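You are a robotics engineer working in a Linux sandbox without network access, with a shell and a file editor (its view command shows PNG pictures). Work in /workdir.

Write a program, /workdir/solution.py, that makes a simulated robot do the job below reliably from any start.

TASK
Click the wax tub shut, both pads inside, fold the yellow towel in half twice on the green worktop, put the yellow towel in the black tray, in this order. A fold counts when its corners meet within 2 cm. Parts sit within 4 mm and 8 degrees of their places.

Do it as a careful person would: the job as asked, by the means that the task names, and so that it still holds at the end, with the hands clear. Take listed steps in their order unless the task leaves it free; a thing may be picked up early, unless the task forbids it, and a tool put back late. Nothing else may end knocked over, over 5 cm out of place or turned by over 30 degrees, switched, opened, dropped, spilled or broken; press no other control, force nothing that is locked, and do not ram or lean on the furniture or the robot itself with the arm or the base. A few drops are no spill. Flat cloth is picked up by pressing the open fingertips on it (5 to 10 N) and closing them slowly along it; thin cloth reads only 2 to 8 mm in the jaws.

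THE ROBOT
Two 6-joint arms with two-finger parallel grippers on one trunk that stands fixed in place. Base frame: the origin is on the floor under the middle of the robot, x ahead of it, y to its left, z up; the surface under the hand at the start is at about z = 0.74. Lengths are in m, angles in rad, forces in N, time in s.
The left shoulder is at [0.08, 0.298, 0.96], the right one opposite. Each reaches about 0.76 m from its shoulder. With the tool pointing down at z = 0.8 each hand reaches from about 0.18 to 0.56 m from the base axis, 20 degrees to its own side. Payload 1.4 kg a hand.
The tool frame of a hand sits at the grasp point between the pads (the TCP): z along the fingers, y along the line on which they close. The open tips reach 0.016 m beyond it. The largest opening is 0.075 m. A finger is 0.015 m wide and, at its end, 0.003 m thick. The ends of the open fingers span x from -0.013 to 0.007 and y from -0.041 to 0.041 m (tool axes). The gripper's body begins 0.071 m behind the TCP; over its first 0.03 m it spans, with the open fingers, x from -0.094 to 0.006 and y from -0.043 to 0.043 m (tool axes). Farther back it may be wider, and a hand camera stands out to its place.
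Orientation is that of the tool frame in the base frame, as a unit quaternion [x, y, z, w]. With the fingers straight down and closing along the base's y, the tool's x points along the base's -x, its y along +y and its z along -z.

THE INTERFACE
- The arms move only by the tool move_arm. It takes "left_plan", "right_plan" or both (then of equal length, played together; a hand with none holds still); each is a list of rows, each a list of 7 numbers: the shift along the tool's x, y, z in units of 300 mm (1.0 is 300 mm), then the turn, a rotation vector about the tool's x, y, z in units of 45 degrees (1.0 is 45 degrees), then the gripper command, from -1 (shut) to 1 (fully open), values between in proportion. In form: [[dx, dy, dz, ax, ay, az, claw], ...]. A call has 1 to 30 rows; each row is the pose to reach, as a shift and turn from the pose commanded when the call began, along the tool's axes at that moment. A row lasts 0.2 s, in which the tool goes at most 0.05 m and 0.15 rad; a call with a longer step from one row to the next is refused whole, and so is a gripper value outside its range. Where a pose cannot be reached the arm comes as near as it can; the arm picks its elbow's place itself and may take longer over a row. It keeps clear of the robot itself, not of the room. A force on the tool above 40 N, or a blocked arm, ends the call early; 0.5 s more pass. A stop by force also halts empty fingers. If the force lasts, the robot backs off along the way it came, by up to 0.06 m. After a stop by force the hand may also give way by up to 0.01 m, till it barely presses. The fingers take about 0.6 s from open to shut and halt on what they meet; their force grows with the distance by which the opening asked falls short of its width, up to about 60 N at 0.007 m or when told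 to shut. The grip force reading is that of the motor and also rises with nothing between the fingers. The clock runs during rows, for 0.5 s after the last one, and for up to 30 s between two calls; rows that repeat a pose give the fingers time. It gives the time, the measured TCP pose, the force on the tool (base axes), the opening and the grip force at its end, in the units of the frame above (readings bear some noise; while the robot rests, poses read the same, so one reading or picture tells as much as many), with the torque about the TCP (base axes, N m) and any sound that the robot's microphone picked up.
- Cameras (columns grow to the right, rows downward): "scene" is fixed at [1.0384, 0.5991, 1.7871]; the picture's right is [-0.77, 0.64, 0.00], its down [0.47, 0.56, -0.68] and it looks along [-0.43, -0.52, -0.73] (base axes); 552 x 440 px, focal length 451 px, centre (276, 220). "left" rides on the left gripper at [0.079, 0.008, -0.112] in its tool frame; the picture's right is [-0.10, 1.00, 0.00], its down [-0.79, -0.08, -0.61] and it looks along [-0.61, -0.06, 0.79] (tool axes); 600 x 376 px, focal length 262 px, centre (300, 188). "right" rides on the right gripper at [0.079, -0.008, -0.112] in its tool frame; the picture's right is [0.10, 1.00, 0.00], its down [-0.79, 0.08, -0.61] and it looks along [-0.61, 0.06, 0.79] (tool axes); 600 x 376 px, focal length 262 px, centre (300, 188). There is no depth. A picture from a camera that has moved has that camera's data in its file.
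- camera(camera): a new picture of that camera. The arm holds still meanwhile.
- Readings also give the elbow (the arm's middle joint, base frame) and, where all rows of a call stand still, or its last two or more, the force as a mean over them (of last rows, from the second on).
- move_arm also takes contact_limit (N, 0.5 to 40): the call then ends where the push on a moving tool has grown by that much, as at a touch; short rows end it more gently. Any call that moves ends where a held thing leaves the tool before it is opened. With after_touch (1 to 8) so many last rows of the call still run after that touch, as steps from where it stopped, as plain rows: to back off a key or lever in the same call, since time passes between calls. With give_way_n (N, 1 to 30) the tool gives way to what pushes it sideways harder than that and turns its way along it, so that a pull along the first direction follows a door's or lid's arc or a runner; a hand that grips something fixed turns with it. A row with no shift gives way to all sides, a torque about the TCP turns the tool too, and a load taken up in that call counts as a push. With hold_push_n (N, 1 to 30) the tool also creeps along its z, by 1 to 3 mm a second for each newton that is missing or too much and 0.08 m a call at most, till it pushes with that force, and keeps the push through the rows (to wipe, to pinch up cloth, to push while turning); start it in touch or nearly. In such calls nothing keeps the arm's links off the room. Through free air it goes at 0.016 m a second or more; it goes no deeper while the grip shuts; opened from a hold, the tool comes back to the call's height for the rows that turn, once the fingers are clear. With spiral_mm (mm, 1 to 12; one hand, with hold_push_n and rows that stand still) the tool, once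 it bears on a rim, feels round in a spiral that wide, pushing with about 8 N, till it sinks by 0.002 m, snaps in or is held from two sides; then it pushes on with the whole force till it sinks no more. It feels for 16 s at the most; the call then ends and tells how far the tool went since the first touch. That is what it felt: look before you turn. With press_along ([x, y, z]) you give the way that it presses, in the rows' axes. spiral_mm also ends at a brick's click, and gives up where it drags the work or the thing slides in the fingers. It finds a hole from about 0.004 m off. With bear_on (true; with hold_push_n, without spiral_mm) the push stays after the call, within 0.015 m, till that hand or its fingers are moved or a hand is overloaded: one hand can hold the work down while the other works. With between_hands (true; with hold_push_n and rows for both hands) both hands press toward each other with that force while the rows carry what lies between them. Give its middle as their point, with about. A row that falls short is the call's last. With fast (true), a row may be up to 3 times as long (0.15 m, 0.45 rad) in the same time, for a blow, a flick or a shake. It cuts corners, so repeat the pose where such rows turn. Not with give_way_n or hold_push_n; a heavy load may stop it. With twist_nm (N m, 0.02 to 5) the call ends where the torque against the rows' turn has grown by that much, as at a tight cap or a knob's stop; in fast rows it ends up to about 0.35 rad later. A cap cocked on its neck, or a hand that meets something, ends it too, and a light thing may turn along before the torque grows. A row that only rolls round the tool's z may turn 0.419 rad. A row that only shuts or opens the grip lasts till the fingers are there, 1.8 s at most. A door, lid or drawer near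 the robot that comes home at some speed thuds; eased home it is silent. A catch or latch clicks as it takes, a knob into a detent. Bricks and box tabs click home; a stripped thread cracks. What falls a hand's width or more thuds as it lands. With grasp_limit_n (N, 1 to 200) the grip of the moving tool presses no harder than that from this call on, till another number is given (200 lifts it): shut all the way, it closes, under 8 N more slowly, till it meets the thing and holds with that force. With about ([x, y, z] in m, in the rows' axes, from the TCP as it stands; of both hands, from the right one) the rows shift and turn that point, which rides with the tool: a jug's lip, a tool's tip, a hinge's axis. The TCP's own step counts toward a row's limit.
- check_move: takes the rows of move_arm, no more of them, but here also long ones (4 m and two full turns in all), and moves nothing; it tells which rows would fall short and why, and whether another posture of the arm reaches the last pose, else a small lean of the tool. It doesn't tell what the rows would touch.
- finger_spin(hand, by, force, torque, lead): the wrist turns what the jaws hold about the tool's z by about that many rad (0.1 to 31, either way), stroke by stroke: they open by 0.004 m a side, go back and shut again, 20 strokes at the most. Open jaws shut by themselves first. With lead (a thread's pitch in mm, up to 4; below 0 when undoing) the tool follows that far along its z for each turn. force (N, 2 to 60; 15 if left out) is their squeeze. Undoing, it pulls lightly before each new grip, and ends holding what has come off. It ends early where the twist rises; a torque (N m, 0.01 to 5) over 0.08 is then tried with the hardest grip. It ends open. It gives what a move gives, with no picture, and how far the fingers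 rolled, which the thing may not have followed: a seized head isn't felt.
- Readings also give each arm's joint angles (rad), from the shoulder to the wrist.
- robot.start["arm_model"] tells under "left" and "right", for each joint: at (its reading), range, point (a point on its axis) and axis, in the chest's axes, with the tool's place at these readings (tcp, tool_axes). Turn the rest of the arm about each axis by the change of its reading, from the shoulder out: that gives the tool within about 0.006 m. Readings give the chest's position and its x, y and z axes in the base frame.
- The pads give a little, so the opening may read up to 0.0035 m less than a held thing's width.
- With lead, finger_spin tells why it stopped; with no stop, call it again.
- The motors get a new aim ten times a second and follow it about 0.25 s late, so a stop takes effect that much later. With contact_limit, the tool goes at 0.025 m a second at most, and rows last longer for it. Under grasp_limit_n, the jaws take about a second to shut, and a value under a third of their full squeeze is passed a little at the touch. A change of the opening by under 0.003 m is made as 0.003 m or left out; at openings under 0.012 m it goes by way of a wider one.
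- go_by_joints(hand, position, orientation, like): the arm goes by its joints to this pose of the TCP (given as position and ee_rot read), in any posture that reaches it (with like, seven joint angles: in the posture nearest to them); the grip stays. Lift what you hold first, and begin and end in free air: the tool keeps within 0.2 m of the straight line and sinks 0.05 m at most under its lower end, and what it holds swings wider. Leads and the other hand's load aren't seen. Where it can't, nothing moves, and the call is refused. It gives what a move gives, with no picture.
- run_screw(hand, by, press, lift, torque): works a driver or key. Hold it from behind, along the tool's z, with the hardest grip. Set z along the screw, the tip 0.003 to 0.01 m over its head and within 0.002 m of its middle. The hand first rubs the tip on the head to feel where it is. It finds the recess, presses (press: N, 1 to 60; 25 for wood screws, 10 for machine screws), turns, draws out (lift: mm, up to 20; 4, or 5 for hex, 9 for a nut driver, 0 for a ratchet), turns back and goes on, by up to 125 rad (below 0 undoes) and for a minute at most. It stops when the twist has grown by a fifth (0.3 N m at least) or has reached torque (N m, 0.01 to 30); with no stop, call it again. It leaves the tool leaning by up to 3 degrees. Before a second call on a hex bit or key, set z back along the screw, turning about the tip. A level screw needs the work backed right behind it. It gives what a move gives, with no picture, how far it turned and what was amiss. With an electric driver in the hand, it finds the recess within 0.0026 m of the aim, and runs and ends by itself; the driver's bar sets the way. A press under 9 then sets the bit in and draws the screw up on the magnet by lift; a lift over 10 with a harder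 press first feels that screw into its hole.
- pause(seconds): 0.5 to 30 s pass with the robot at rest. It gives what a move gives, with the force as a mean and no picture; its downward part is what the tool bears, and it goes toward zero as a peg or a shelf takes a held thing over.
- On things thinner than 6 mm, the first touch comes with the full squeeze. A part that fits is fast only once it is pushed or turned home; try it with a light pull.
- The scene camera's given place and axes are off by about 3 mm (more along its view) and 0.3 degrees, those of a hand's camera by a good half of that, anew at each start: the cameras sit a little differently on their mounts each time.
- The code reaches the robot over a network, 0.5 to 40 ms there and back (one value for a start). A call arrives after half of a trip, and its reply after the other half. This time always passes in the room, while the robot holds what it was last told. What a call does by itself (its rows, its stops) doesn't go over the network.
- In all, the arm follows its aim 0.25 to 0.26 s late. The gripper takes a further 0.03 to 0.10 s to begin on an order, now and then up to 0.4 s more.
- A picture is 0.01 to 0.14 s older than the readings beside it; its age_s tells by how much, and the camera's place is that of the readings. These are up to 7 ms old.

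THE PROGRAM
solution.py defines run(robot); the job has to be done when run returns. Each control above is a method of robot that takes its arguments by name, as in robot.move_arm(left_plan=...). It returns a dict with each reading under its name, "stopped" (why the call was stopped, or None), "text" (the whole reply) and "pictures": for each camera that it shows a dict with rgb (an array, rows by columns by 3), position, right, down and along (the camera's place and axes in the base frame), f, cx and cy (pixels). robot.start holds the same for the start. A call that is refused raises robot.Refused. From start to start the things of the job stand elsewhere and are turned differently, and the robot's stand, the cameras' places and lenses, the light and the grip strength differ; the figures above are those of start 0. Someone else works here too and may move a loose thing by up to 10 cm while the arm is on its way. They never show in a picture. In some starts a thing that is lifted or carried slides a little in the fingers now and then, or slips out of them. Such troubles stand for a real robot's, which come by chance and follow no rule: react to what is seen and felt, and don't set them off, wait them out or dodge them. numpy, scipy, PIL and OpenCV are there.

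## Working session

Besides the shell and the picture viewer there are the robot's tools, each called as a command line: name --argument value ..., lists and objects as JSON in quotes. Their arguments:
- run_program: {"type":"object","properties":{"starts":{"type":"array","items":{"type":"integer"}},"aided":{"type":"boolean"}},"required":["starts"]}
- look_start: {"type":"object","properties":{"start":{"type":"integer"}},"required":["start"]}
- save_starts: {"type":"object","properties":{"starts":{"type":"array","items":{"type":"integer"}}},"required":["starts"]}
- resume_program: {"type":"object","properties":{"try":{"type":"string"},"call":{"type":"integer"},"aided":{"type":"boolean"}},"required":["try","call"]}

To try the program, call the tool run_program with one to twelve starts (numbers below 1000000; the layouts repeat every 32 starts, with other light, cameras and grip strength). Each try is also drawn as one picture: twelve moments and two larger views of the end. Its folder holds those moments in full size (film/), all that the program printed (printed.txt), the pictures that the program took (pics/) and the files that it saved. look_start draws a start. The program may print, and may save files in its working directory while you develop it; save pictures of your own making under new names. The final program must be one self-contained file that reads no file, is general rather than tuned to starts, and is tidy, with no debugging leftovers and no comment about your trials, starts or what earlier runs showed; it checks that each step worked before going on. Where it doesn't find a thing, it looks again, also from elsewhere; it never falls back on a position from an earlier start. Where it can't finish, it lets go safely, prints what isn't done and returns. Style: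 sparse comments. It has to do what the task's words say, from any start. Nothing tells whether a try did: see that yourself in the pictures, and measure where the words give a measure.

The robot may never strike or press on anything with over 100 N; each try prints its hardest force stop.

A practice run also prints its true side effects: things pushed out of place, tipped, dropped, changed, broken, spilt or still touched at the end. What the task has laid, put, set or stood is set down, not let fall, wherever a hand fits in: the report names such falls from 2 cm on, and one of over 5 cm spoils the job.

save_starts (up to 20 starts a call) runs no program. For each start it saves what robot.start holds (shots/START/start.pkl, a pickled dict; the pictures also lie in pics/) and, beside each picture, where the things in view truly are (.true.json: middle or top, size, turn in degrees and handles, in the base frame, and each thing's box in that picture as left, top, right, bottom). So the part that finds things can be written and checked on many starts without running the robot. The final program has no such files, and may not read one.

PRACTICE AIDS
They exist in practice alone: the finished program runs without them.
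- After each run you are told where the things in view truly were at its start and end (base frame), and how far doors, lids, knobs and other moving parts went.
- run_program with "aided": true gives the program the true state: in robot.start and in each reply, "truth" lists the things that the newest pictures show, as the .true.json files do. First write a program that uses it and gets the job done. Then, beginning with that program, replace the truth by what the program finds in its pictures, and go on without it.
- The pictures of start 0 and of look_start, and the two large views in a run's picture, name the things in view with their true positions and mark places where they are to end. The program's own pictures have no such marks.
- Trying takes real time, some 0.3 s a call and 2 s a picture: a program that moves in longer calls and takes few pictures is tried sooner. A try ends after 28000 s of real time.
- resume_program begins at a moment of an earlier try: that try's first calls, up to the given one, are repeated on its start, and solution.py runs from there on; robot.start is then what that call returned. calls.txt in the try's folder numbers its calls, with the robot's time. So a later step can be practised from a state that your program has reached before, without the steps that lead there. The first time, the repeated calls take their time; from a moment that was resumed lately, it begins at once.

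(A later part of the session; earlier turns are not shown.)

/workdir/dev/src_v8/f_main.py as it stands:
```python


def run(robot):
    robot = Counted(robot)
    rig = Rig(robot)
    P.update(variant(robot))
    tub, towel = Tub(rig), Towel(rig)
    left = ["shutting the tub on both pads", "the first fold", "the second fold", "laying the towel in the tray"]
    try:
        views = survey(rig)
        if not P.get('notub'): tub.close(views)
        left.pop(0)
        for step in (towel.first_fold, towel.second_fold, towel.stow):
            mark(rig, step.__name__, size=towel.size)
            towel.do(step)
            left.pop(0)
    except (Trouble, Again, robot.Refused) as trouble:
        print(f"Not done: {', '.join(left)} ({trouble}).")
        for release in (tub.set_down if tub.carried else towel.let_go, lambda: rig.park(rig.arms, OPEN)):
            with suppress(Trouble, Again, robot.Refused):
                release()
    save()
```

```bash
cd /workdir && cat src/d_towel.py; ls runs | tail -30
```

```text
class Hold:
    """A hand's hold on an edge of the cloth; inward leads from that edge across the cloth."""

    def __init__(self, arm, edge, inward, yaw, bite, tilt=0.0):
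        self.arm, self.edge, self.inward, self.yaw = arm, edge, inward, yaw
        self.opening, self.tilt, self.pitch = bite + 0.006, tilt, 0.0
        self.grip, self.target, self.radius, self.flat = None, None, None, 0.0

    def facing(self, tilt):
        return rot(np.cross(way(self.yaw), UP) * self.pitch) @ facing(self.yaw, tilt, heading(self.inward))

    def pose(self, p):
        toward = heading(self.inward) if self.inward[0] > 0.7 else self.arm.bearing(p)
        return p, self.arm.leaning(p, self.facing(self.tilt), toward)

    def suit(self, places):
        """Leans the hand forward, for the whole of the hold, till it gets to these places at their tilts."""
        for self.pitch in np.radians(np.arange(0, 25, 4)):
            if all(self.arm.bend(p, self.facing(tilt)) > 0.8 for p, tilt in places):
                break

    def over(self, height):
        """The pose with the outer fingertip so high above the worktop, just outside the edge."""
        jaws = self.inward * np.cos(self.tilt) + UP * np.sin(self.tilt)
        return self.pose(at(self.edge - self.inward * 0.006, TABLE + height) + jaws * self.opening / 2)

    def arc(self, half, degrees):
        """A pose on the arc round the place where the fold is to lie; midway it is flatter, so the cloth stays slack."""
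        angle = np.radians(degrees)
        hinge = at(self.target - self.inward * half, TABLE)
        radius = self.radius * (1 - self.flat * max(np.sin(2 * angle) - 0.3, 0) / 0.7)
        return self.pose(hinge + radius * (self.inward * np.cos(angle) + UP * np.sin(angle)))


class Towel:
    """Both hands fold the near edge onto the far one; the right folds the strip and draws it into the tray."""

    def __init__(self, rig, tub):
        self.rig, self.tub = rig, tub
        self.size = None
        self.holds = []
        self.tries = 0

    def find(self, layers):
        """The towel's corners, if it lies flat in so many layers."""
        def corners_in(view):
            corners = towel_corners(view, TABLE + 0.004 * layers)
            if corners is None:
                return None
            sides = np.linalg.norm(corners - np.roll(corners, -1, 0), axis=1)
            size = sides[1:].mean() if layers == 1 else self.size
            expected = size / np.array([1 + (layers > 2), 1 + (layers > 1)] * 2)
            debug('find', mm(corners[:, :2]).tolist(), mm(sides - expected))
            tw(self.rig)
            if size > 0.2 and np.all(np.abs(sides - expected - 0.004 * layers) < 0.032 + 0.002 * layers):
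                self.size = size
                return corners

        return self.rig.seek(corners_in, "towel, flat and square,")

    def approach(self, holds, locate):
        """Comes down over the edges; locate(hold, view, slack) tells where a hand's edge really is."""
        rig, slack = self.rig, min(0.03 + 0.01 * self.tries, 0.07)
        for height in (0.08, 0.045, 0.045, 0.045):
            rig.move({h.arm: [h.over(height)] for h in holds}, opening=holds[0].opening)
            shifts = []
            for hold in holds:
                edge = locate(hold, rig.look(hold.arm), slack)
                debug('approach', hold.arm.name, mm(hold.edge), edge is not None and mm(edge))
                if edge is None or norm(edge[:2] - hold.edge[:2]) > slack:
                    raise Again("the towel isn't where it was seen")
                shifts.append(norm(edge[:2] - hold.edge[:2]))
                hold.edge = edge
            if height < 0.05 and max(shifts) < 0.009:
                return
        raise Again("the towel's edge can't be made out")

    def gather(self, holds, opening):
        """Works the jaws slowly over to an opening while the fingertips press on the cloth."""
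        rig, arms = self.rig, [hold.arm for hold in holds]
        for _ in range(4):
            rig.play({arm: [(rig.bearing_on(arm, -7 * UP), arm.opening)] * 2 for arm in arms})
            show(rig, 'pressed', arms)
            # The jaws take no step under 3 mm without opening first.
            steps = int(np.clip(min(abs(opening - arm.opening) for arm in arms) / 0.0033, 1, 16 if holds[0].tilt else 8))
            plans = {}
            for hold, arm in zip(holds, arms):
                # A tilted hand has to sink as it shuts, to keep its outer finger down.
                change = opening - arm.opening
                rise = np.linalg.pinv(arm.fk(arm.q)[2]) @ np.r_[UP * np.sin(hold.tilt) * change / 2, 0, 0, 0]
                plans[arm] = [(arm.sent + rise * t, arm.opening + change * t) for t in np.arange(1, steps + 1) / steps]
            if not rig.play(plans, grasp_limit_n=200) or any(abs(opening - arm.width) < 0.012 for arm in arms):
                break
            for arm in arms:
                arm.opening = arm.width

    def pinch(self, holds, layers):
        """Sets one finger on the cloth and the other on the worktop beside it, presses, shuts them slowly and lifts."""
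        rig, arms, height = self.rig, [hold.arm for hold in holds], 0.016 + 0.004 * layers
        rig.move({h.arm: [h.over(height)] for h in holds}, step=0.012)
        rig.settle({h.arm: h.over(height)[0] for h in holds}, across=0.0015, height=0.005)
        rig.move({h.arm: [h.over(-0.002)] for h in holds}, step=0.005)
        if any(arm.p[2] > TABLE + 0.025 for arm in arms):
            raise Again("a finger has landed on something")
        self.holds = holds
        for hold in holds:
            hold.grip = hold.arm.p
        self.gather(holds, 0.0)
        rig.grip(arms, 0.0, rows=1)
        show(rig, 'shut', arms)
        # Jaws that a stop has halted squeeze again only on a changed order.
        halted = [arm for arm in arms if arm.squeeze < 15]
        if halted:
            rig.play({arm: [(arm.motor, opening) for opening in (0.004, 0.0, 0.0)] for arm in halted})
            show(rig, 'resqueezed', arms)
        widths = LEAST_WIDTHS[layers]
        if any(arm.width < widths[min(self.tries, len(widths)) - 1] for arm in arms):
            # Opened the way they were shut, the fingers put the layers back as they lay.
            for arm in arms:
                arm.opening = max(arm.width, 0.012)
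            self.gather(holds, holds[0].opening)
            self.holds = []
            rig.move({h.arm: [h.pose(at(h.arm.p, TABLE + 0.1))] for h in holds})
            shots(rig, 'UNDONE', arms, False)
            raise Again("the jaws hold too few layers")
        self.carry({arm: [(at(arm.p, TABLE + 0.04), arm.R)] for arm in arms}, step=0.012)
        shots(rig, 'lift', arms, False)
        if any(arm.width < widths[-1] for arm in arms):
            raise Again("a layer has slipped")

    def carry(self, paths, step=0.02, hold=1):
        """Moves with the cloth in hand."""
        for _ in range(3):
            stop = self.rig.move(paths, step=step, hold=hold)
            if any(arm.width < 0.0012 for arm in paths):
                raise Again("the towel has slipped")
            if not stop:
                return
            paths = {arm: path[-1:] for arm, path in paths.items()}
        raise Again("the hand is held up")

    def let_go(self):
        """Lowers what the hands hold, opens them and lifts them clear."""
        rig, holds, self.holds = self.rig, self.holds, []
        if holds:
            rig.move({h.arm: [h.pose(at(h.arm.p, TABLE + 0.02))] for h in holds}, step=0.012, contact_limit=12)
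            rig.grip([h.arm for h in holds], holds[0].opening, rows=2)
            rig.move({h.arm: [h.pose(at(h.arm.p, TABLE + 0.1))] for h in holds})

    def corner(self, arm, guess, normals):
        """A corner that lies on the worktop and its edges' normals, as the scene camera or else the hand sees them."""
        for camera in (None, arm):
            found = find_corner(self.rig.look(camera).towel_border(guess[2]), guess, normals, 0.12, 0.05)
            debug('corner', 'hand' if camera else 'scene', arm.name, found and mm(found[0]))
            if found:
                return found
        raise Again("a far corner can't be seen")

    def far_edge(self, hold, layers, view, half=0.07):
        return rounded_edge(view, hold.target + way(hold.yaw) * 0.04, hold.inward, 0.0025 * layers, half, 0.02)

    def overhang(self, hold, layers):
        """How far the held edge would lie beyond the opposite one, reckoned from where the fold is; None if that is hidden."""
        probe = hold.target + way(hold.yaw) * 0.04 - hold.inward * self.size / 2
        for camera in (hold.arm, None):
            view, half = self.rig.look(camera), 0.07 if camera or layers > 1 else 0.15
            far = self.far_edge(hold, layers, view, half)
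            fold = rounded_edge(view, probe, -hold.inward, 0.01 * layers - 0.003, half, 0.04)
            if far is not None and fold is not None:
                debug('overhang', hold.arm.name, [round(1000 * (self.size - 2 * (far - fold) @ hold.inward)), 'h' if camera else 's'], 'radius', mm(hold.radius))
                return self.size - 2 * (far - fold) @ hold.inward
        return None

    def lay(self, holds, layers, aim):
        """Lays the held edge on the opposite one, and lays it anew while its overhang is clearly off the aim."""
        half, angles = self.size / 2, (42, 22, 7 + 2 * layers)
        self.carry({h.arm: [h.arc(half, angle) for angle in (90, 65, 42)] for h in holds})
        for hold in holds:
            far = self.far_edge(hold, layers, self.rig.look(hold.arm))
            debug('refine', hold.arm.name, layers, far is not None and mm((far - hold.target) @ hold.inward))
            tw(self.rig, 'refine')
            if far is not None:
                hold.target = hold.target + hold.inward * 0.7 * ((far - hold.target) @ hold.inward)
        for tries_left in range(2, -1, -1):
            self.carry({h.arm: [h.arc(half, angle) for angle in angles] for h in holds})
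            debug('miss', [mm(h.arm.p - h.arc(half, angles[-1])[0]).tolist() for h in holds])
            self.rig.settle({h.arm: h.arc(half, angles[-1])[0] for h in holds}, height=0.006, tries=3)
            debug('left', [mm(h.arm.p - h.arc(half, angles[-1])[0]).tolist() for h in holds])
            overs = [self.overhang(hold, layers) for hold in holds]
            show(self.rig, 'laid', [h.arm for h in holds])
            tw(self.rig, 'laid')
            misses = [0 if over is None or abs(over - aim) < 0.012 else over - aim for over in overs]
            if not tries_left or not any(misses):
                return
            # A fold rolls on when it is pulled, but goes back only when it is lifted.
            back = (25, 45, 75, 100, 65) if max(misses) > 0 else (25,)
            self.carry({h.arm: [h.arc(half, angle) for angle in back] for h in holds}, step=0.025, hold=0)
            for hold, miss in zip(holds, misses):
                hold.radius -= np.clip(0.6 * miss, -0.015, 0.015)

    def first_fold(self):
        rig, inset = self.rig, 0.015
        tray = rig.seek(find_tray, "tray")
        corners = self.find(1)
        scene, half = rig.look(), self.size / 2
        ahead, left = towel_axes(corners)
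        holds = [Hold(arm, corner - left * arm.side * inset, ahead, heading(-left * arm.side), 0.03)
                 for arm, corner in zip(rig.arms, corners)]

        def near_corner(hold, view, slack):
            side = left * hold.arm.side
            found = find_corner(view.towel_border(), hold.edge + side * inset, [-ahead, side], 0.1, slack)
            return found and found[0] - side * inset

        self.approach(holds, near_corner)
        self.pinch(holds, 1)
        # The far edge is drawn within reach, as far as leaves the fold on the worktop and room beside tray and tub.
        far = max(0.49, worktop_edge(scene) + 0.028 + half * (1 + abs(left[0])))
        middle, apart = (holds[0].edge + holds[1].edge) / 2, (holds[0].grip - holds[1].grip) @ left + 0.004
        miss = ((holds[0].grip + holds[1].grip) / 2 - middle) @ left
        middle = middle + ahead * (max(far - 0.25, 0.228 + half * abs(left[0])) - middle[0])
        shifts = [max(0.052 - beside(tray, middle + ahead * 0.17 - left * half), 0.0)]
        tubs = find_round(scene, "lid", TABLE + LID_SEAT) or self.tub.known("tub")
        shifts += [(foot - middle) @ left - half - 0.05 for foot in tubs]
        debug('shifts', mm(shifts))
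        middle = middle + left * np.clip(min(shifts), -0.02, 0.04)
        self.carry({h.arm: [h.pose(at(middle + left * h.arm.side * apart / 2, TABLE + 0.17))] for h in holds})
        for hold, flat in zip(holds, (0.12, 0.14)):
            hold.target, hold.radius, hold.flat = at(hold.arm.p + ahead * 0.25, CLOTH), 0.149, flat
        self.carry({h.arm: [h.arc(half, 90)] for h in holds})
        ends = [self.corner(h.arm, h.target + left * h.arm.side * inset, [ahead, left * h.arm.side])[0] for h in holds]
        tw(rig, 'far')
        left = unit(ends[0] - ends[1])
        # The top layer's right corner is to fall a little short: inside the second fold it gains on the outer one.
        middle = (ends[0] + ends[1]) / 2 + left * (0.004 + miss)
        for hold in holds:
            hold.target = middle + left * hold.arm.side * apart / 2
            hold.inward, hold.yaw = np.cross(left, UP), heading(-left * hold.arm.side)
        self.lay(holds, 1, 0.0)
        self.holds = []
        rig.grip(rig.arms, 0.035, rows=2)
        # The open fingers comb the rolled-up edge flat.
        rig.move({h.arm: [h.pose(at(h.arm.p + h.inward * 0.045, TABLE + 0.027))] for h in holds}, step=0.012)
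        rig.move({h.arm: [h.pose(at(h.arm.p - h.inward * 0.04, TABLE + 0.1))] for h in holds})
        shots(rig, 'FOLD1', None, False)

    def take_side(self, hold, back, layers, tray):
        """Takes hold of the right edge, so far back from its far corner."""
        rig, left, ahead = self.rig, hold.inward, way(hold.yaw)
        room = beside(tray, hold.edge)
        debug('room', mm(room))
        if room < 0.028:
            # Pressed beyond its middle, the towel is drawn along without rucking up.
            p, R = hold.pose(at(hold.edge + left * self.size * 1.2 / layers, TABLE + 0.0025 * layers))
            rig.slide(hold.arm, p, R, left * (0.062 - room), 0.05)
            raise Again("the towel lies too close to the tray")

        def locate(hold, view, slack):
            top = TABLE + 0.0055 * layers
            rim = edge_line(view.towel_border(top), at(hold.edge + ahead * back + left * 0.08, top), ahead)
            edge = edge_line(view.towel_border(TABLE + 0.003 * layers), hold.edge, -left, 0.05, slack)
            return edge and edge[0] + ahead * ((rim[0] - edge[0]) @ ahead - back if rim else 0)

        self.approach([hold], locate)
        self.pinch([hold], layers)

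    def second_fold(self):
        rig, arm, half = self.rig, self.rig.right, self.size / 2
        tray, back = rig.seek(find_tray, "tray"), half / 2 - 0.007
        corners = self.find(2)
        ahead, left = towel_axes(corners)
        hold = Hold(arm, corners[2] - ahead * back, left, heading(ahead), 0.042, 0.14)
        crease = rounded_edge(rig.look(), corners[1] + left * 0.05, -ahead, 0.007, 0.045, 0.025)
        # The left edge is drawn within reach, as far as leaves the fold clear of the tray.
        target = corners[3] - ahead * back - left * 0.02
        while norm((target - arm.base)[:2]) > 0.42 and beside(tray, target) > half + 0.075:
            target = target - left * 0.005
        top, lean = at(target - left * 0.255, TABLE + 0.16), -0.2
        hold.suit([(hold.edge, hold.tilt), (top, 0), (top + left * 0.09, 0), (target - left * 0.04 + UP * 0.02, lean)])
        debug('pitch', np.degrees(hold.pitch))
        self.take_side(hold, back, 2, tray)
        if crease is not None:
            # The two layers' edges needn't be flush; the crease tells where they end on average.
            back += np.clip(half - (hold.grip - crease) @ ahead - back, -0.012, 0.012) / 2
        debug('back', mm(back))
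        hold.tilt, hold.target, hold.radius, hold.flat = 0.0, target, 0.1485, 0.1
        rise = at(max(hold.edge, top, key=lambda p: p @ left), TABLE + 0.12)
        self.carry({arm: [hold.pose(rise), hold.pose(top), hold.arc(half, 100)]})
        corner, normals = self.corner(arm, at(target + ahead * back, TABLE + 0.008), [left, ahead])
        tw(rig, 'far')
        left = unit(left + normals[0])
        ahead = np.cross(left, UP)
        far = rounded_edge(rig.look(), corner - left * 0.05, ahead, 0.003, 0.045, 0.025)
        back += 0.004 if far is None else (corner - far) @ ahead
        debug('back', mm(back))
        hold.target, hold.inward, hold.yaw, hold.tilt = corner - ahead * back, left, heading(ahead), lean
        self.lay([hold], 2, 0.014)
        debug('lean', np.degrees(np.arcsin(arm.R[:, 2] @ hold.inward)))
        self.holds = []
        rig.grip([arm], 0.055, rows=2)
        rig.move({arm: [hold.pose(arm.p + left * 0.01 + UP * 0.03), hold.pose(at(arm.p - left * 0.02, TABLE + 0.12))]}, step=0.015)
        shots(rig, 'FOLD2', [arm], True)

    def stow(self):
        """Takes the stack by its fold; the free edges trail over the tray's rim, so that none of them turns under."""
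        rig, arm = self.rig, self.rig.right
        tray = rig.seek(find_tray, "tray")
        corners = self.find(4)
        ahead, left = towel_axes(corners)
        nearer, bite, tilt = STACK_GRIPS[(self.tries - 1) % len(STACK_GRIPS)]
        debug('PROBE', nearer, bite, tilt)
        hold = Hold(arm, (corners[1] + corners[2]) / 2 - ahead * nearer, left, heading(ahead), bite, tilt)

        def way_in(middle, turn):
            return [middle - way(turn) * 0.022 + way(turn + np.pi / 2) * across + UP * height for across, height in
                    ((0.125, 0.074), (0.05, 0.074), (-0.005, 0.07), (-0.028, 0.058), (-0.042, 0.035))]

        hold.suit([(p, hold.tilt) for p in [hold.edge] + way_in(*tray)])
        self.take_side(hold, self.size / 4 + nearer, 4, tray)
        self.carry({arm: [hold.pose(at(hold.edge + left * 0.01, TABLE + 0.062))]}, step=0.012)
        for part in (slice(0, 3), slice(3, 5)):
            tray = find_tray(rig.look()) or tray
            hold.yaw, hold.inward = tray[1], way(tray[1] + np.pi / 2)
            self.carry({arm: [hold.pose(p) for p in way_in(*tray)[part]]}, step=0.015)
            shots(rig, 'mid' if part.start else 'over', [arm], False)
        for _ in range(2):
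            view = rig.look()
            tray = find_tray(view) or tray
            trailing = towel_extent(view, tray)[1, 1]
            debug('trailing', mm(trailing))
            if not 0.112 < trailing < 0.2 or beside(tray, arm.p) < 0.05 - TRAY:
                break
            self.carry({arm: [hold.pose(arm.p - hold.inward * min(trailing - 0.1, 0.03))]}, step=0.012)
        self.holds = []
        rig.grip([arm], 0.04, rows=4)
        rig.move({arm: [hold.pose(at(arm.p, TABLE + 0.14))]}, step=0.015)
        shots(rig, 'STOWED', [arm], True)
        tray = rig.seek(find_tray, "tray")
        debug('stowed', mm(towel_extent(rig.look(), tray)).tolist())
        if np.abs(towel_extent(rig.look(), tray)).max() > TRAY / 2 - 0.007:
            raise Trouble("the towel doesn't lie inside the tray")

    def do(self, step):
        why = ""
        for self.tries in range(1, 9):
            try:
                return step()
            except Again as again:
                why = str(again)
                debug('AGAIN', again)
                self.let_go()
        raise Trouble(why)
161_start603
161_start604
161_start605
161_start606
161_start607
161_start608
161_start609
161_start610
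162_start1108
162_start1109
162_start1110
162_start1111
162_start1112
162_start1113
162_start1114
162_start1115
162_start1116
162_start1117
162_start1118
162_start1119
163_start1115
164_start1115
165_start1115
165_start611
165_start612
165_start613
165_start614
165_start617
165_start618
165_start634
```

```bash
cd /workdir && cat src/f_wedge.py; echo ----; cat runs/165_start634/printed.txt | tail -50; echo ----; grep -n -iE "stop" runs/165_start634/calls.txt | head; ls runs/165_start634; sed -n 140,175p runs/162_start1115/calls.txt | cut -c1-260
```

```text
def run(robot):
    robot = Counted(robot); rig = Rig(robot); k = which(robot)
    tub = Tub(rig)
    try:
        views = survey(rig)
        for view in views:
            if view.arm is not rig.right: tub.note(view, KINDS[::-1])
        tub.inspect()
        for _ in range(3):
            try:
                tub.fetch('lid'); break
            except Again as e:
                debug('AGAIN', e); tub.set_down(); tub.look()
        for depth in (-0.002, 0.004, 0.008):
            debug('DEPTH', depth, mm(tub.enter(depth)))
            if rig.snapped: break
            if k % 3 == 0 and depth > 0.005:
                tub.set_down(); tub.look(); debug('SETDOWN', rig.snapped, tub.things); break
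            if tub.wedged():
                tub.press(); debug('PRESSED', rig.snapped); break
        tub.set_down(); tub.pads = 2
        debug('PARTS', rig.snapped and tub.inspect())
    except (Trouble, Again) as e: print(e)
    save()
----
----
calls.txt
debug.txt
film
film.png
log.pkl
pics
printed.txt
solution.py
140 147.3 s move_arm
141 148.5 s pause
142 148.5 s camera
143 150.2 s move_arm
144 151.4 s pause
145 151.4 s camera
146 152.6 s move_arm
147 153.8 s move_arm
148 155.0 s move_arm
149 156.3 s move_arm
150 157.4 s move_arm
151 158.7 s move_arm
152 160.2 s move_arm
153 161.4 s pause
154 161.4 s camera
155 161.5 s camera
156 164.3 s move_arm
157 167.0 s move_arm
158 169.9 s move_arm
159 172.7 s move_arm
160 175.4 s move_arm
161 178.1 s move_arm
162 180.9 s move_arm
163 183.6 s move_arm
164 186.2 s move_arm
165 188.7 s move_arm
166 191.0 s move_arm
167 193.6 s move_arm
168 196.1 s move_arm
169 198.6 s move_arm
170 201.3 s move_arm
171 203.9 s move_arm
172 206.4 s move_arm
173 209.0 s move_arm
174 211.5 s move_arm
175 214.0 s move_arm
```

```bash
cd /workdir && cat src/f_main.py src/f_tub.py; cat mk.sh; ls runs/163_start1115 runs/164_start1115; tail -30 runs/163_start1115/printed.txt; echo; tail -30 runs/164_start1115/printed.txt
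```

```text
def run(robot):
    robot = Counted(robot)
    rig = Rig(robot)
    P.update(variant(robot))
    tub = Tub(rig)
    towel = Towel(rig, tub)
    left = ["shutting the tub on both pads", "the first fold", "the second fold", "laying the towel in the tray"]
    try:
        views = survey(rig)
        if not P.get('notub'): tub.close(views)
        left.pop(0)
        for step in (towel.first_fold, towel.second_fold, towel.stow):
            mark(rig, step.__name__, size=towel.size)
            towel.do(step)
            left.pop(0)
    except (Trouble, Again, robot.Refused) as trouble:
        print(f"Not done: {', '.join(left)} ({trouble}).")
        for release in (tub.set_down if tub.carried else towel.let_go, lambda: rig.park(rig.arms, OPEN)):
            with suppress(Trouble, Again, robot.Refused):
                release()
    save()


def run(robot):
    robot = Counted(robot)
    rig = Rig(robot)
    P.update(variant(robot))
    tub = Tub(rig)
    try:
        tub.close(survey(rig))
        print("tub done")
    except (Trouble, Again, robot.Refused) as trouble:
        import traceback
        debug(traceback.format_exc())
        print(f"Not done: ({trouble}).")
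    save()
#!/bin/sh
cd /workdir; cat src/a_core.py src/b_vision.py dev/dbg.py "$@" > solution.py; python3 -m py_compile solution.py; date
runs/163_start1115:
calls.txt
film
film.png
pics
printed.txt
solution.py

runs/164_start1115:
calls.txt
film
film.png
pics
printed.txt
solution.py
left_position: [0.4417, 0.2241, 0.8237]
left_ee_rot: [0.123, 0.992, 0.0, -0.028]
left_contact_force: [-4.4, 2.1, 7.5]
left_ft_torque: [0.04, -0.17, 0.0]
left_grip_width: 0.0582
left_grip_force: 42.8
left_joint angles: [0.199, 0.796, 0.0, 1.353, 1.049, 1.567, -0.045]
left_elbow: [0.264, 0.259, 1.1449]
right_position: [0.2842, -0.382, 0.9471]
right_ee_rot: [0.02, 0.999, -0.032, 0.009]
right_contact_force: [0.3, -1.2, 0.3]
right_ft_torque: [-0.03, -0.04, -0.03]
right_grip_width: 0.0
right_grip_force: 41.1
right_joint angles: [-0.269, 0.012, 0.0, 1.943, 1.154, 1.627, -0.229]
right_elbow: [0.0821, -0.3059, 1.224]
left joints allow a turn about the tool's z of: [2.094, -2.094]
chest position: [-0.0, 0.0002, 0.96]
chest axes: [[1.0, 0.0, 0.0001], [0.0, 1.0, 0.0001], [-0.0001, -0.0001, 1.0]] None
wax tub [0.437, 0.223, 0.774] 4 [0.739, 0.809]
tub lid [0.438, 0.223, 0.811] 0 [0.804, 0.819]
['stopped', 'text', 'clock', 'chest position', 'chest axes', 'truth', 'pictures'] None
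wax tub [0.437, 0.223, 0.774] 4 [0.739, 0.808]
tub lid [0.438, 0.223, 0.811] 0 [0.803, 0.819]
['stopped', 'text', 'taken', 'truth', 'pictures'] None
wax tub [0.437, 0.223, 0.774] 4 [0.739, 0.808]
tub lid [0.438, 0.223, 0.811] 0 [0.803, 0.819]
['stopped', 'text', 'taken', 'truth', 'pictures'] None
wax tub [0.437, 0.223, 0.774] 4 [0.739, 0.808]
tub lid [0.438, 0.223, 0.811] 0 [0.803, 0.819]

['clock: 164.3', 'left_position: [0.3683, 0.3242, 0.8112]', 'left_ee_rot: [0.151, 0.988, -0.005, -0.045]', 'left_contact_force: [0.4, 0.0, 20.4]', 'left_ft_torque: [-0.09, 0.12, 0.03]', 'left_grip_width: 0.0582', 'left_grip_force: 42.7', 'left_joint angles: [-0.028, 0.559, 0.0, 1.826, 0.846, 1.578, -0.332]', 'left_elbow: [0.22, 0.305, 1.1839]', "left joints allow a turn about the tool's z of: [1.745, -2.443]", 'heard: snap'] snap
wax tub [0.364, 0.324, 0.772] 0 [0.74, 0.804]
tub lid [0.364, 0.324, 0.799] 0 [0.792, 0.807]
wax tub [0.364, 0.324, 0.772] 0 [0.74, 0.804]
tub lid [0.364, 0.324, 0.799] 0 [0.792, 0.807]
```

```bash
cd /workdir && cat runs/165_start634/debug.txt | cut -c1-220 | tail -70; cat runs/164_start1115/solution.py | tail -40; tail -30 runs/165_start1115/debug.txt | cut -c1-220
```

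```text
  12.6 calibrated [18, 16] [array([-0.1,  0.2,  0.3,  2.4, -1.4, -4.1]), array([ 0.1,  0.3,  0.2, -1.9, -0.2,  1.8])]
  24.4 shut [ 0.  0. 52.] 0.0 TRUE [330. 576. 740.] tilt 0
  24.4 inspect [570.3 533.8 737.3] 0.96 TRUE [566. 531. 740.] tilt 0 0.0 1.0 [[0.74, 0.756, 0], [0.74, 0.756, 0]]
  31.8 pick lid [332.1 580.9 737.3] [332.2 579.9 738.4] 1.0 TRUE [330. 576. 740.] tilt 0 tilt 0.4363323129985824
  34.3 pick lid [332.2 579.9 738.4] [332.2 580.2 738.8] 1.03 TRUE [330. 576. 740.] tilt 0 tilt 0.4363323129985824
  36.2 floor 0.6 | l tip [325.7 575.2 741.6] F [-2.4 -3.3 11.6] w 74.8 g 0
  37.6 settled [-1.6  0.3 -0.5] | l tip [330.7 580.5 745.6] F [-0.2 -0.7 -3. ] w 75.0 g 0
  41.7 held lid [333.6 583.9 765.8] 0.95 [ 2.8 -0.1  5.8] TRUE [331. 579. 766.] tilt 1
  46.1 held lid [569.1 530.2 833.3] 0.98 [3.5 0.  5.4] TRUE [565. 527. 834.] tilt 0
  46.1 align [569.8 534.4 737.2] [569.9 534.7 737.1] 0.57 TRUE [566. 531. 740.] tilt 0 tilt 0.4363323129985824
  48.6 held lid [566.  534.7 811.8] 0.97 [3.1 0.1 5.3] TRUE [562. 532. 812.] tilt 0
  48.6 align2 [570.3 534.1 737.2] 0.64 TRUE [566. 531. 740.] tilt 0
  55.5 entered | l tip [571.1 534.8 811.1] F [ 5.4  3.3 -1.5] w 58.1 g 45
  56.8 held lid [571.  534.7 808.7] 0.96 [3.6 0.1 5. ] TRUE [567. 532. 809.] tilt 1
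  56.8 DEPTH -0.002 -6.5
  56.8 before TRUE [565. 531. 740.] tilt 0 TRUE [567. 532. 809.] tilt 1
  58.6 wedged 0.22 0.3 TRUE [565. 531. 740.] tilt 0 TRUE [565. 531. 840.] tilt 0
  60.8 held lid [564.6 532.2 838.5] 0.97 [3.4 0.1 5.1] TRUE [561. 529. 839.] tilt 0
  60.8 align [569.2 534.  736.3] [569.4 534.6 736.3] 0.58 TRUE [565. 531. 740.] tilt 0 tilt 0.4363323129985824
  63.6 held lid [566.  533.9 811.8] 0.97 [3.6 0.1 5.3] TRUE [562. 531. 813.] tilt 0
  63.6 align2 [569.5 534.6 736.3] 0.63 TRUE [565. 531. 740.] tilt 0
  75.4 entered | l tip [571.7 536.1 807.5] F [-5.5 -3.4  5.7] w 58.1 g 46
  76.6 held lid [571.9 536.2 800.8] 0.95 [ 2.7 -0.   6.2] TRUE [567. 533. 804.] tilt 0
  76.6 DEPTH 0.004 0.5
  76.6 before TRUE [565. 531. 740.] tilt 0 TRUE [567. 533. 804.] tilt 0
  78.7 wedged 0.24 0.23 TRUE [565. 531. 740.] tilt 0 TRUE [565. 532. 832.] tilt 1
  80.9 held lid [565.9 533.2 835.8] 0.94 [ 2.9 -0.2  6.2] TRUE [561. 530. 837.] tilt 1
  80.9 align [569.8 534.  736.8] [570.1 534.4 736.8] 0.55 TRUE [565. 531. 740.] tilt 0 tilt 0.4363323129985824
  83.6 held lid [565.1 533.4 810.6] 0.96 [ 3.  -0.1  6.1] TRUE [561. 530. 812.] tilt 1
  83.6 align2 [569.3 534.3 736.8] 0.64 TRUE [565. 531. 740.] tilt 0
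  91.9 entered | l tip [567.9 534.4 801.3] F [-1.6 -0.8  0.4] w 58.1 g 45
  93.1 held lid [567.7 534.1 794.8] 0.98 [ 2.9 -0.1  5.7] TRUE [563. 531. 795.] tilt 1
  93.1 DEPTH 0.008 6.9
  93.1 before TRUE [564. 531. 740.] tilt 0 TRUE [563. 531. 795.] tilt 1
  94.9 wedged 0.26 0.31 TRUE [563. 531. 740.] tilt 0 TRUE [562. 530. 826.] tilt 2
 101.0 STOP stopped in row 2 (left hand): the force on the tool passed its limit at 40 N (the readings are from after the stop); the commanded pose is now the measured one
 103.2 PARTS False
def run(robot):
    print([l for l in robot.start['text'].split('\n') if not l.startswith(('right', 'chest'))], robot.start.get('heard'))
    for r in (robot.camera(camera='left'), robot.camera(camera='scene')):
        for t in r.get('truth') or []:
            if t['name'] in ('wax tub', 'tub lid'): print(t['name'], t['centre'], t['tilt'], t['foot_top_z'])
  30.6 floor 3.8 | l tip [393.2 322.3 741.9] F [-0.4 -1.4  7.6] w 74.9 g 0
  31.8 settled [-1.1 -0.5 -0.8] | l tip [394.4 322.4 745.7] F [-0.6  0.4 -2. ] w 75.0 g 0
  36.0 held lid [397.1 322.1 760.9] 0.91 [-0.8 -0.9  8.6] TRUE [399. 320. 763.] tilt 0
  39.8 held lid [463.1 213.2 837.3] 0.95 [-1.3 -1.2  8.2] TRUE [464. 211. 839.] tilt 0
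  39.8 align [432.7 225.6 739.6] [433.  225.7 739.6] 0.77 TRUE [435. 223. 740.] tilt 0 tilt 0.0
  42.7 held lid [430.3 226.1 816.2] 0.97 [-1.3 -1.1  8.2] TRUE [432. 225. 818.] tilt 1
  42.7 align2 [433.2 223.5 739.6] 0.37 TRUE [435. 223. 740.] tilt 0
  51.1 entered | l tip [433.  224.6 813. ] F [-0.8 -0.2  1.1] w 58.2 g 42
  52.3 held lid [433.5 223.6 804.5] 0.96 [-1.  -0.9  8.2] TRUE [435. 223. 805.] tilt 1
  52.3 DEPTH -0.002 0.1
  52.3 before TRUE [435. 223. 740.] tilt 0 TRUE [435. 223. 805.] tilt 1
  54.1 wedged 0.09 0.09 TRUE [435. 223. 740.] tilt 0 TRUE [434. 223. 837.] tilt 1
  56.4 held lid [462.8 219.2 834.1] 0.96 [-1.3 -1.2  8.6] TRUE [464. 219. 835.] tilt 0
  56.4 align [432.5 224.1 740.2] [432.6 224.3 740.1] 0.73 TRUE [435. 223. 740.] tilt 0 tilt 0.0
  59.3 held lid [428.6 225.9 816.2] 0.96 [-0.9 -1.3  8.3] TRUE [431. 225. 818.] tilt 1
  59.3 align2 [432.9 223.5 740.2] 0.31 TRUE [435. 223. 740.] tilt 0
  66.0 entered | l tip [431.4 225.1 810.4] F [-2.4  0.2  0.5] w 58.2 g 43
  67.2 held lid [432.5 223.9 801.8] 0.96 [-1.2 -0.9  8.2] TRUE [434. 223. 802.] tilt 1
  67.2 DEPTH 0.004 3.4
  67.2 before TRUE [435. 223. 740.] tilt 0 TRUE [434. 223. 802.] tilt 1
  69.0 wedged 0.07 0.07 TRUE [435. 223. 740.] tilt 0 TRUE [433. 223. 835.] tilt 1
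  71.3 held lid [461.1 216.5 835. ] 0.96 [-1.4 -1.3  8.2] TRUE [462. 216. 836.] tilt 0
  71.3 align [432.5 224.1 740. ] [432.7 224.3 740. ] 0.73 TRUE [435. 223. 740.] tilt 0 tilt 0.0
  74.2 held lid [429.1 226.8 816. ] 0.96 [-1.1 -0.8  8.3] TRUE [431. 226. 818.] tilt 1
  74.2 align2 [432.9 223.  740. ] 0.31 TRUE [435. 223. 740.] tilt 0
  83.8 entered | l tip [432.3 224.6 805.2] F [-1.3  1.6  0.7] w 58.2 g 42
  85.0 held lid [433.1 223.1 796.2] 0.96 [-1.1 -1.2  8.7] TRUE [435. 223. 797.] tilt 1
  85.0 DEPTH 0.008 8.8
  92.2 SETDOWN False [('tub', array([0.4299, 0.2231, 0.74  ])), ('lid', array([0.3676, 0.3241, 0.74  ])), ('pad', array([0.3176, 0.0608, 0.74  ])), ('pad', array([0.5765, 0.1162, 0.74  ]))]
  94.5 PARTS False
```

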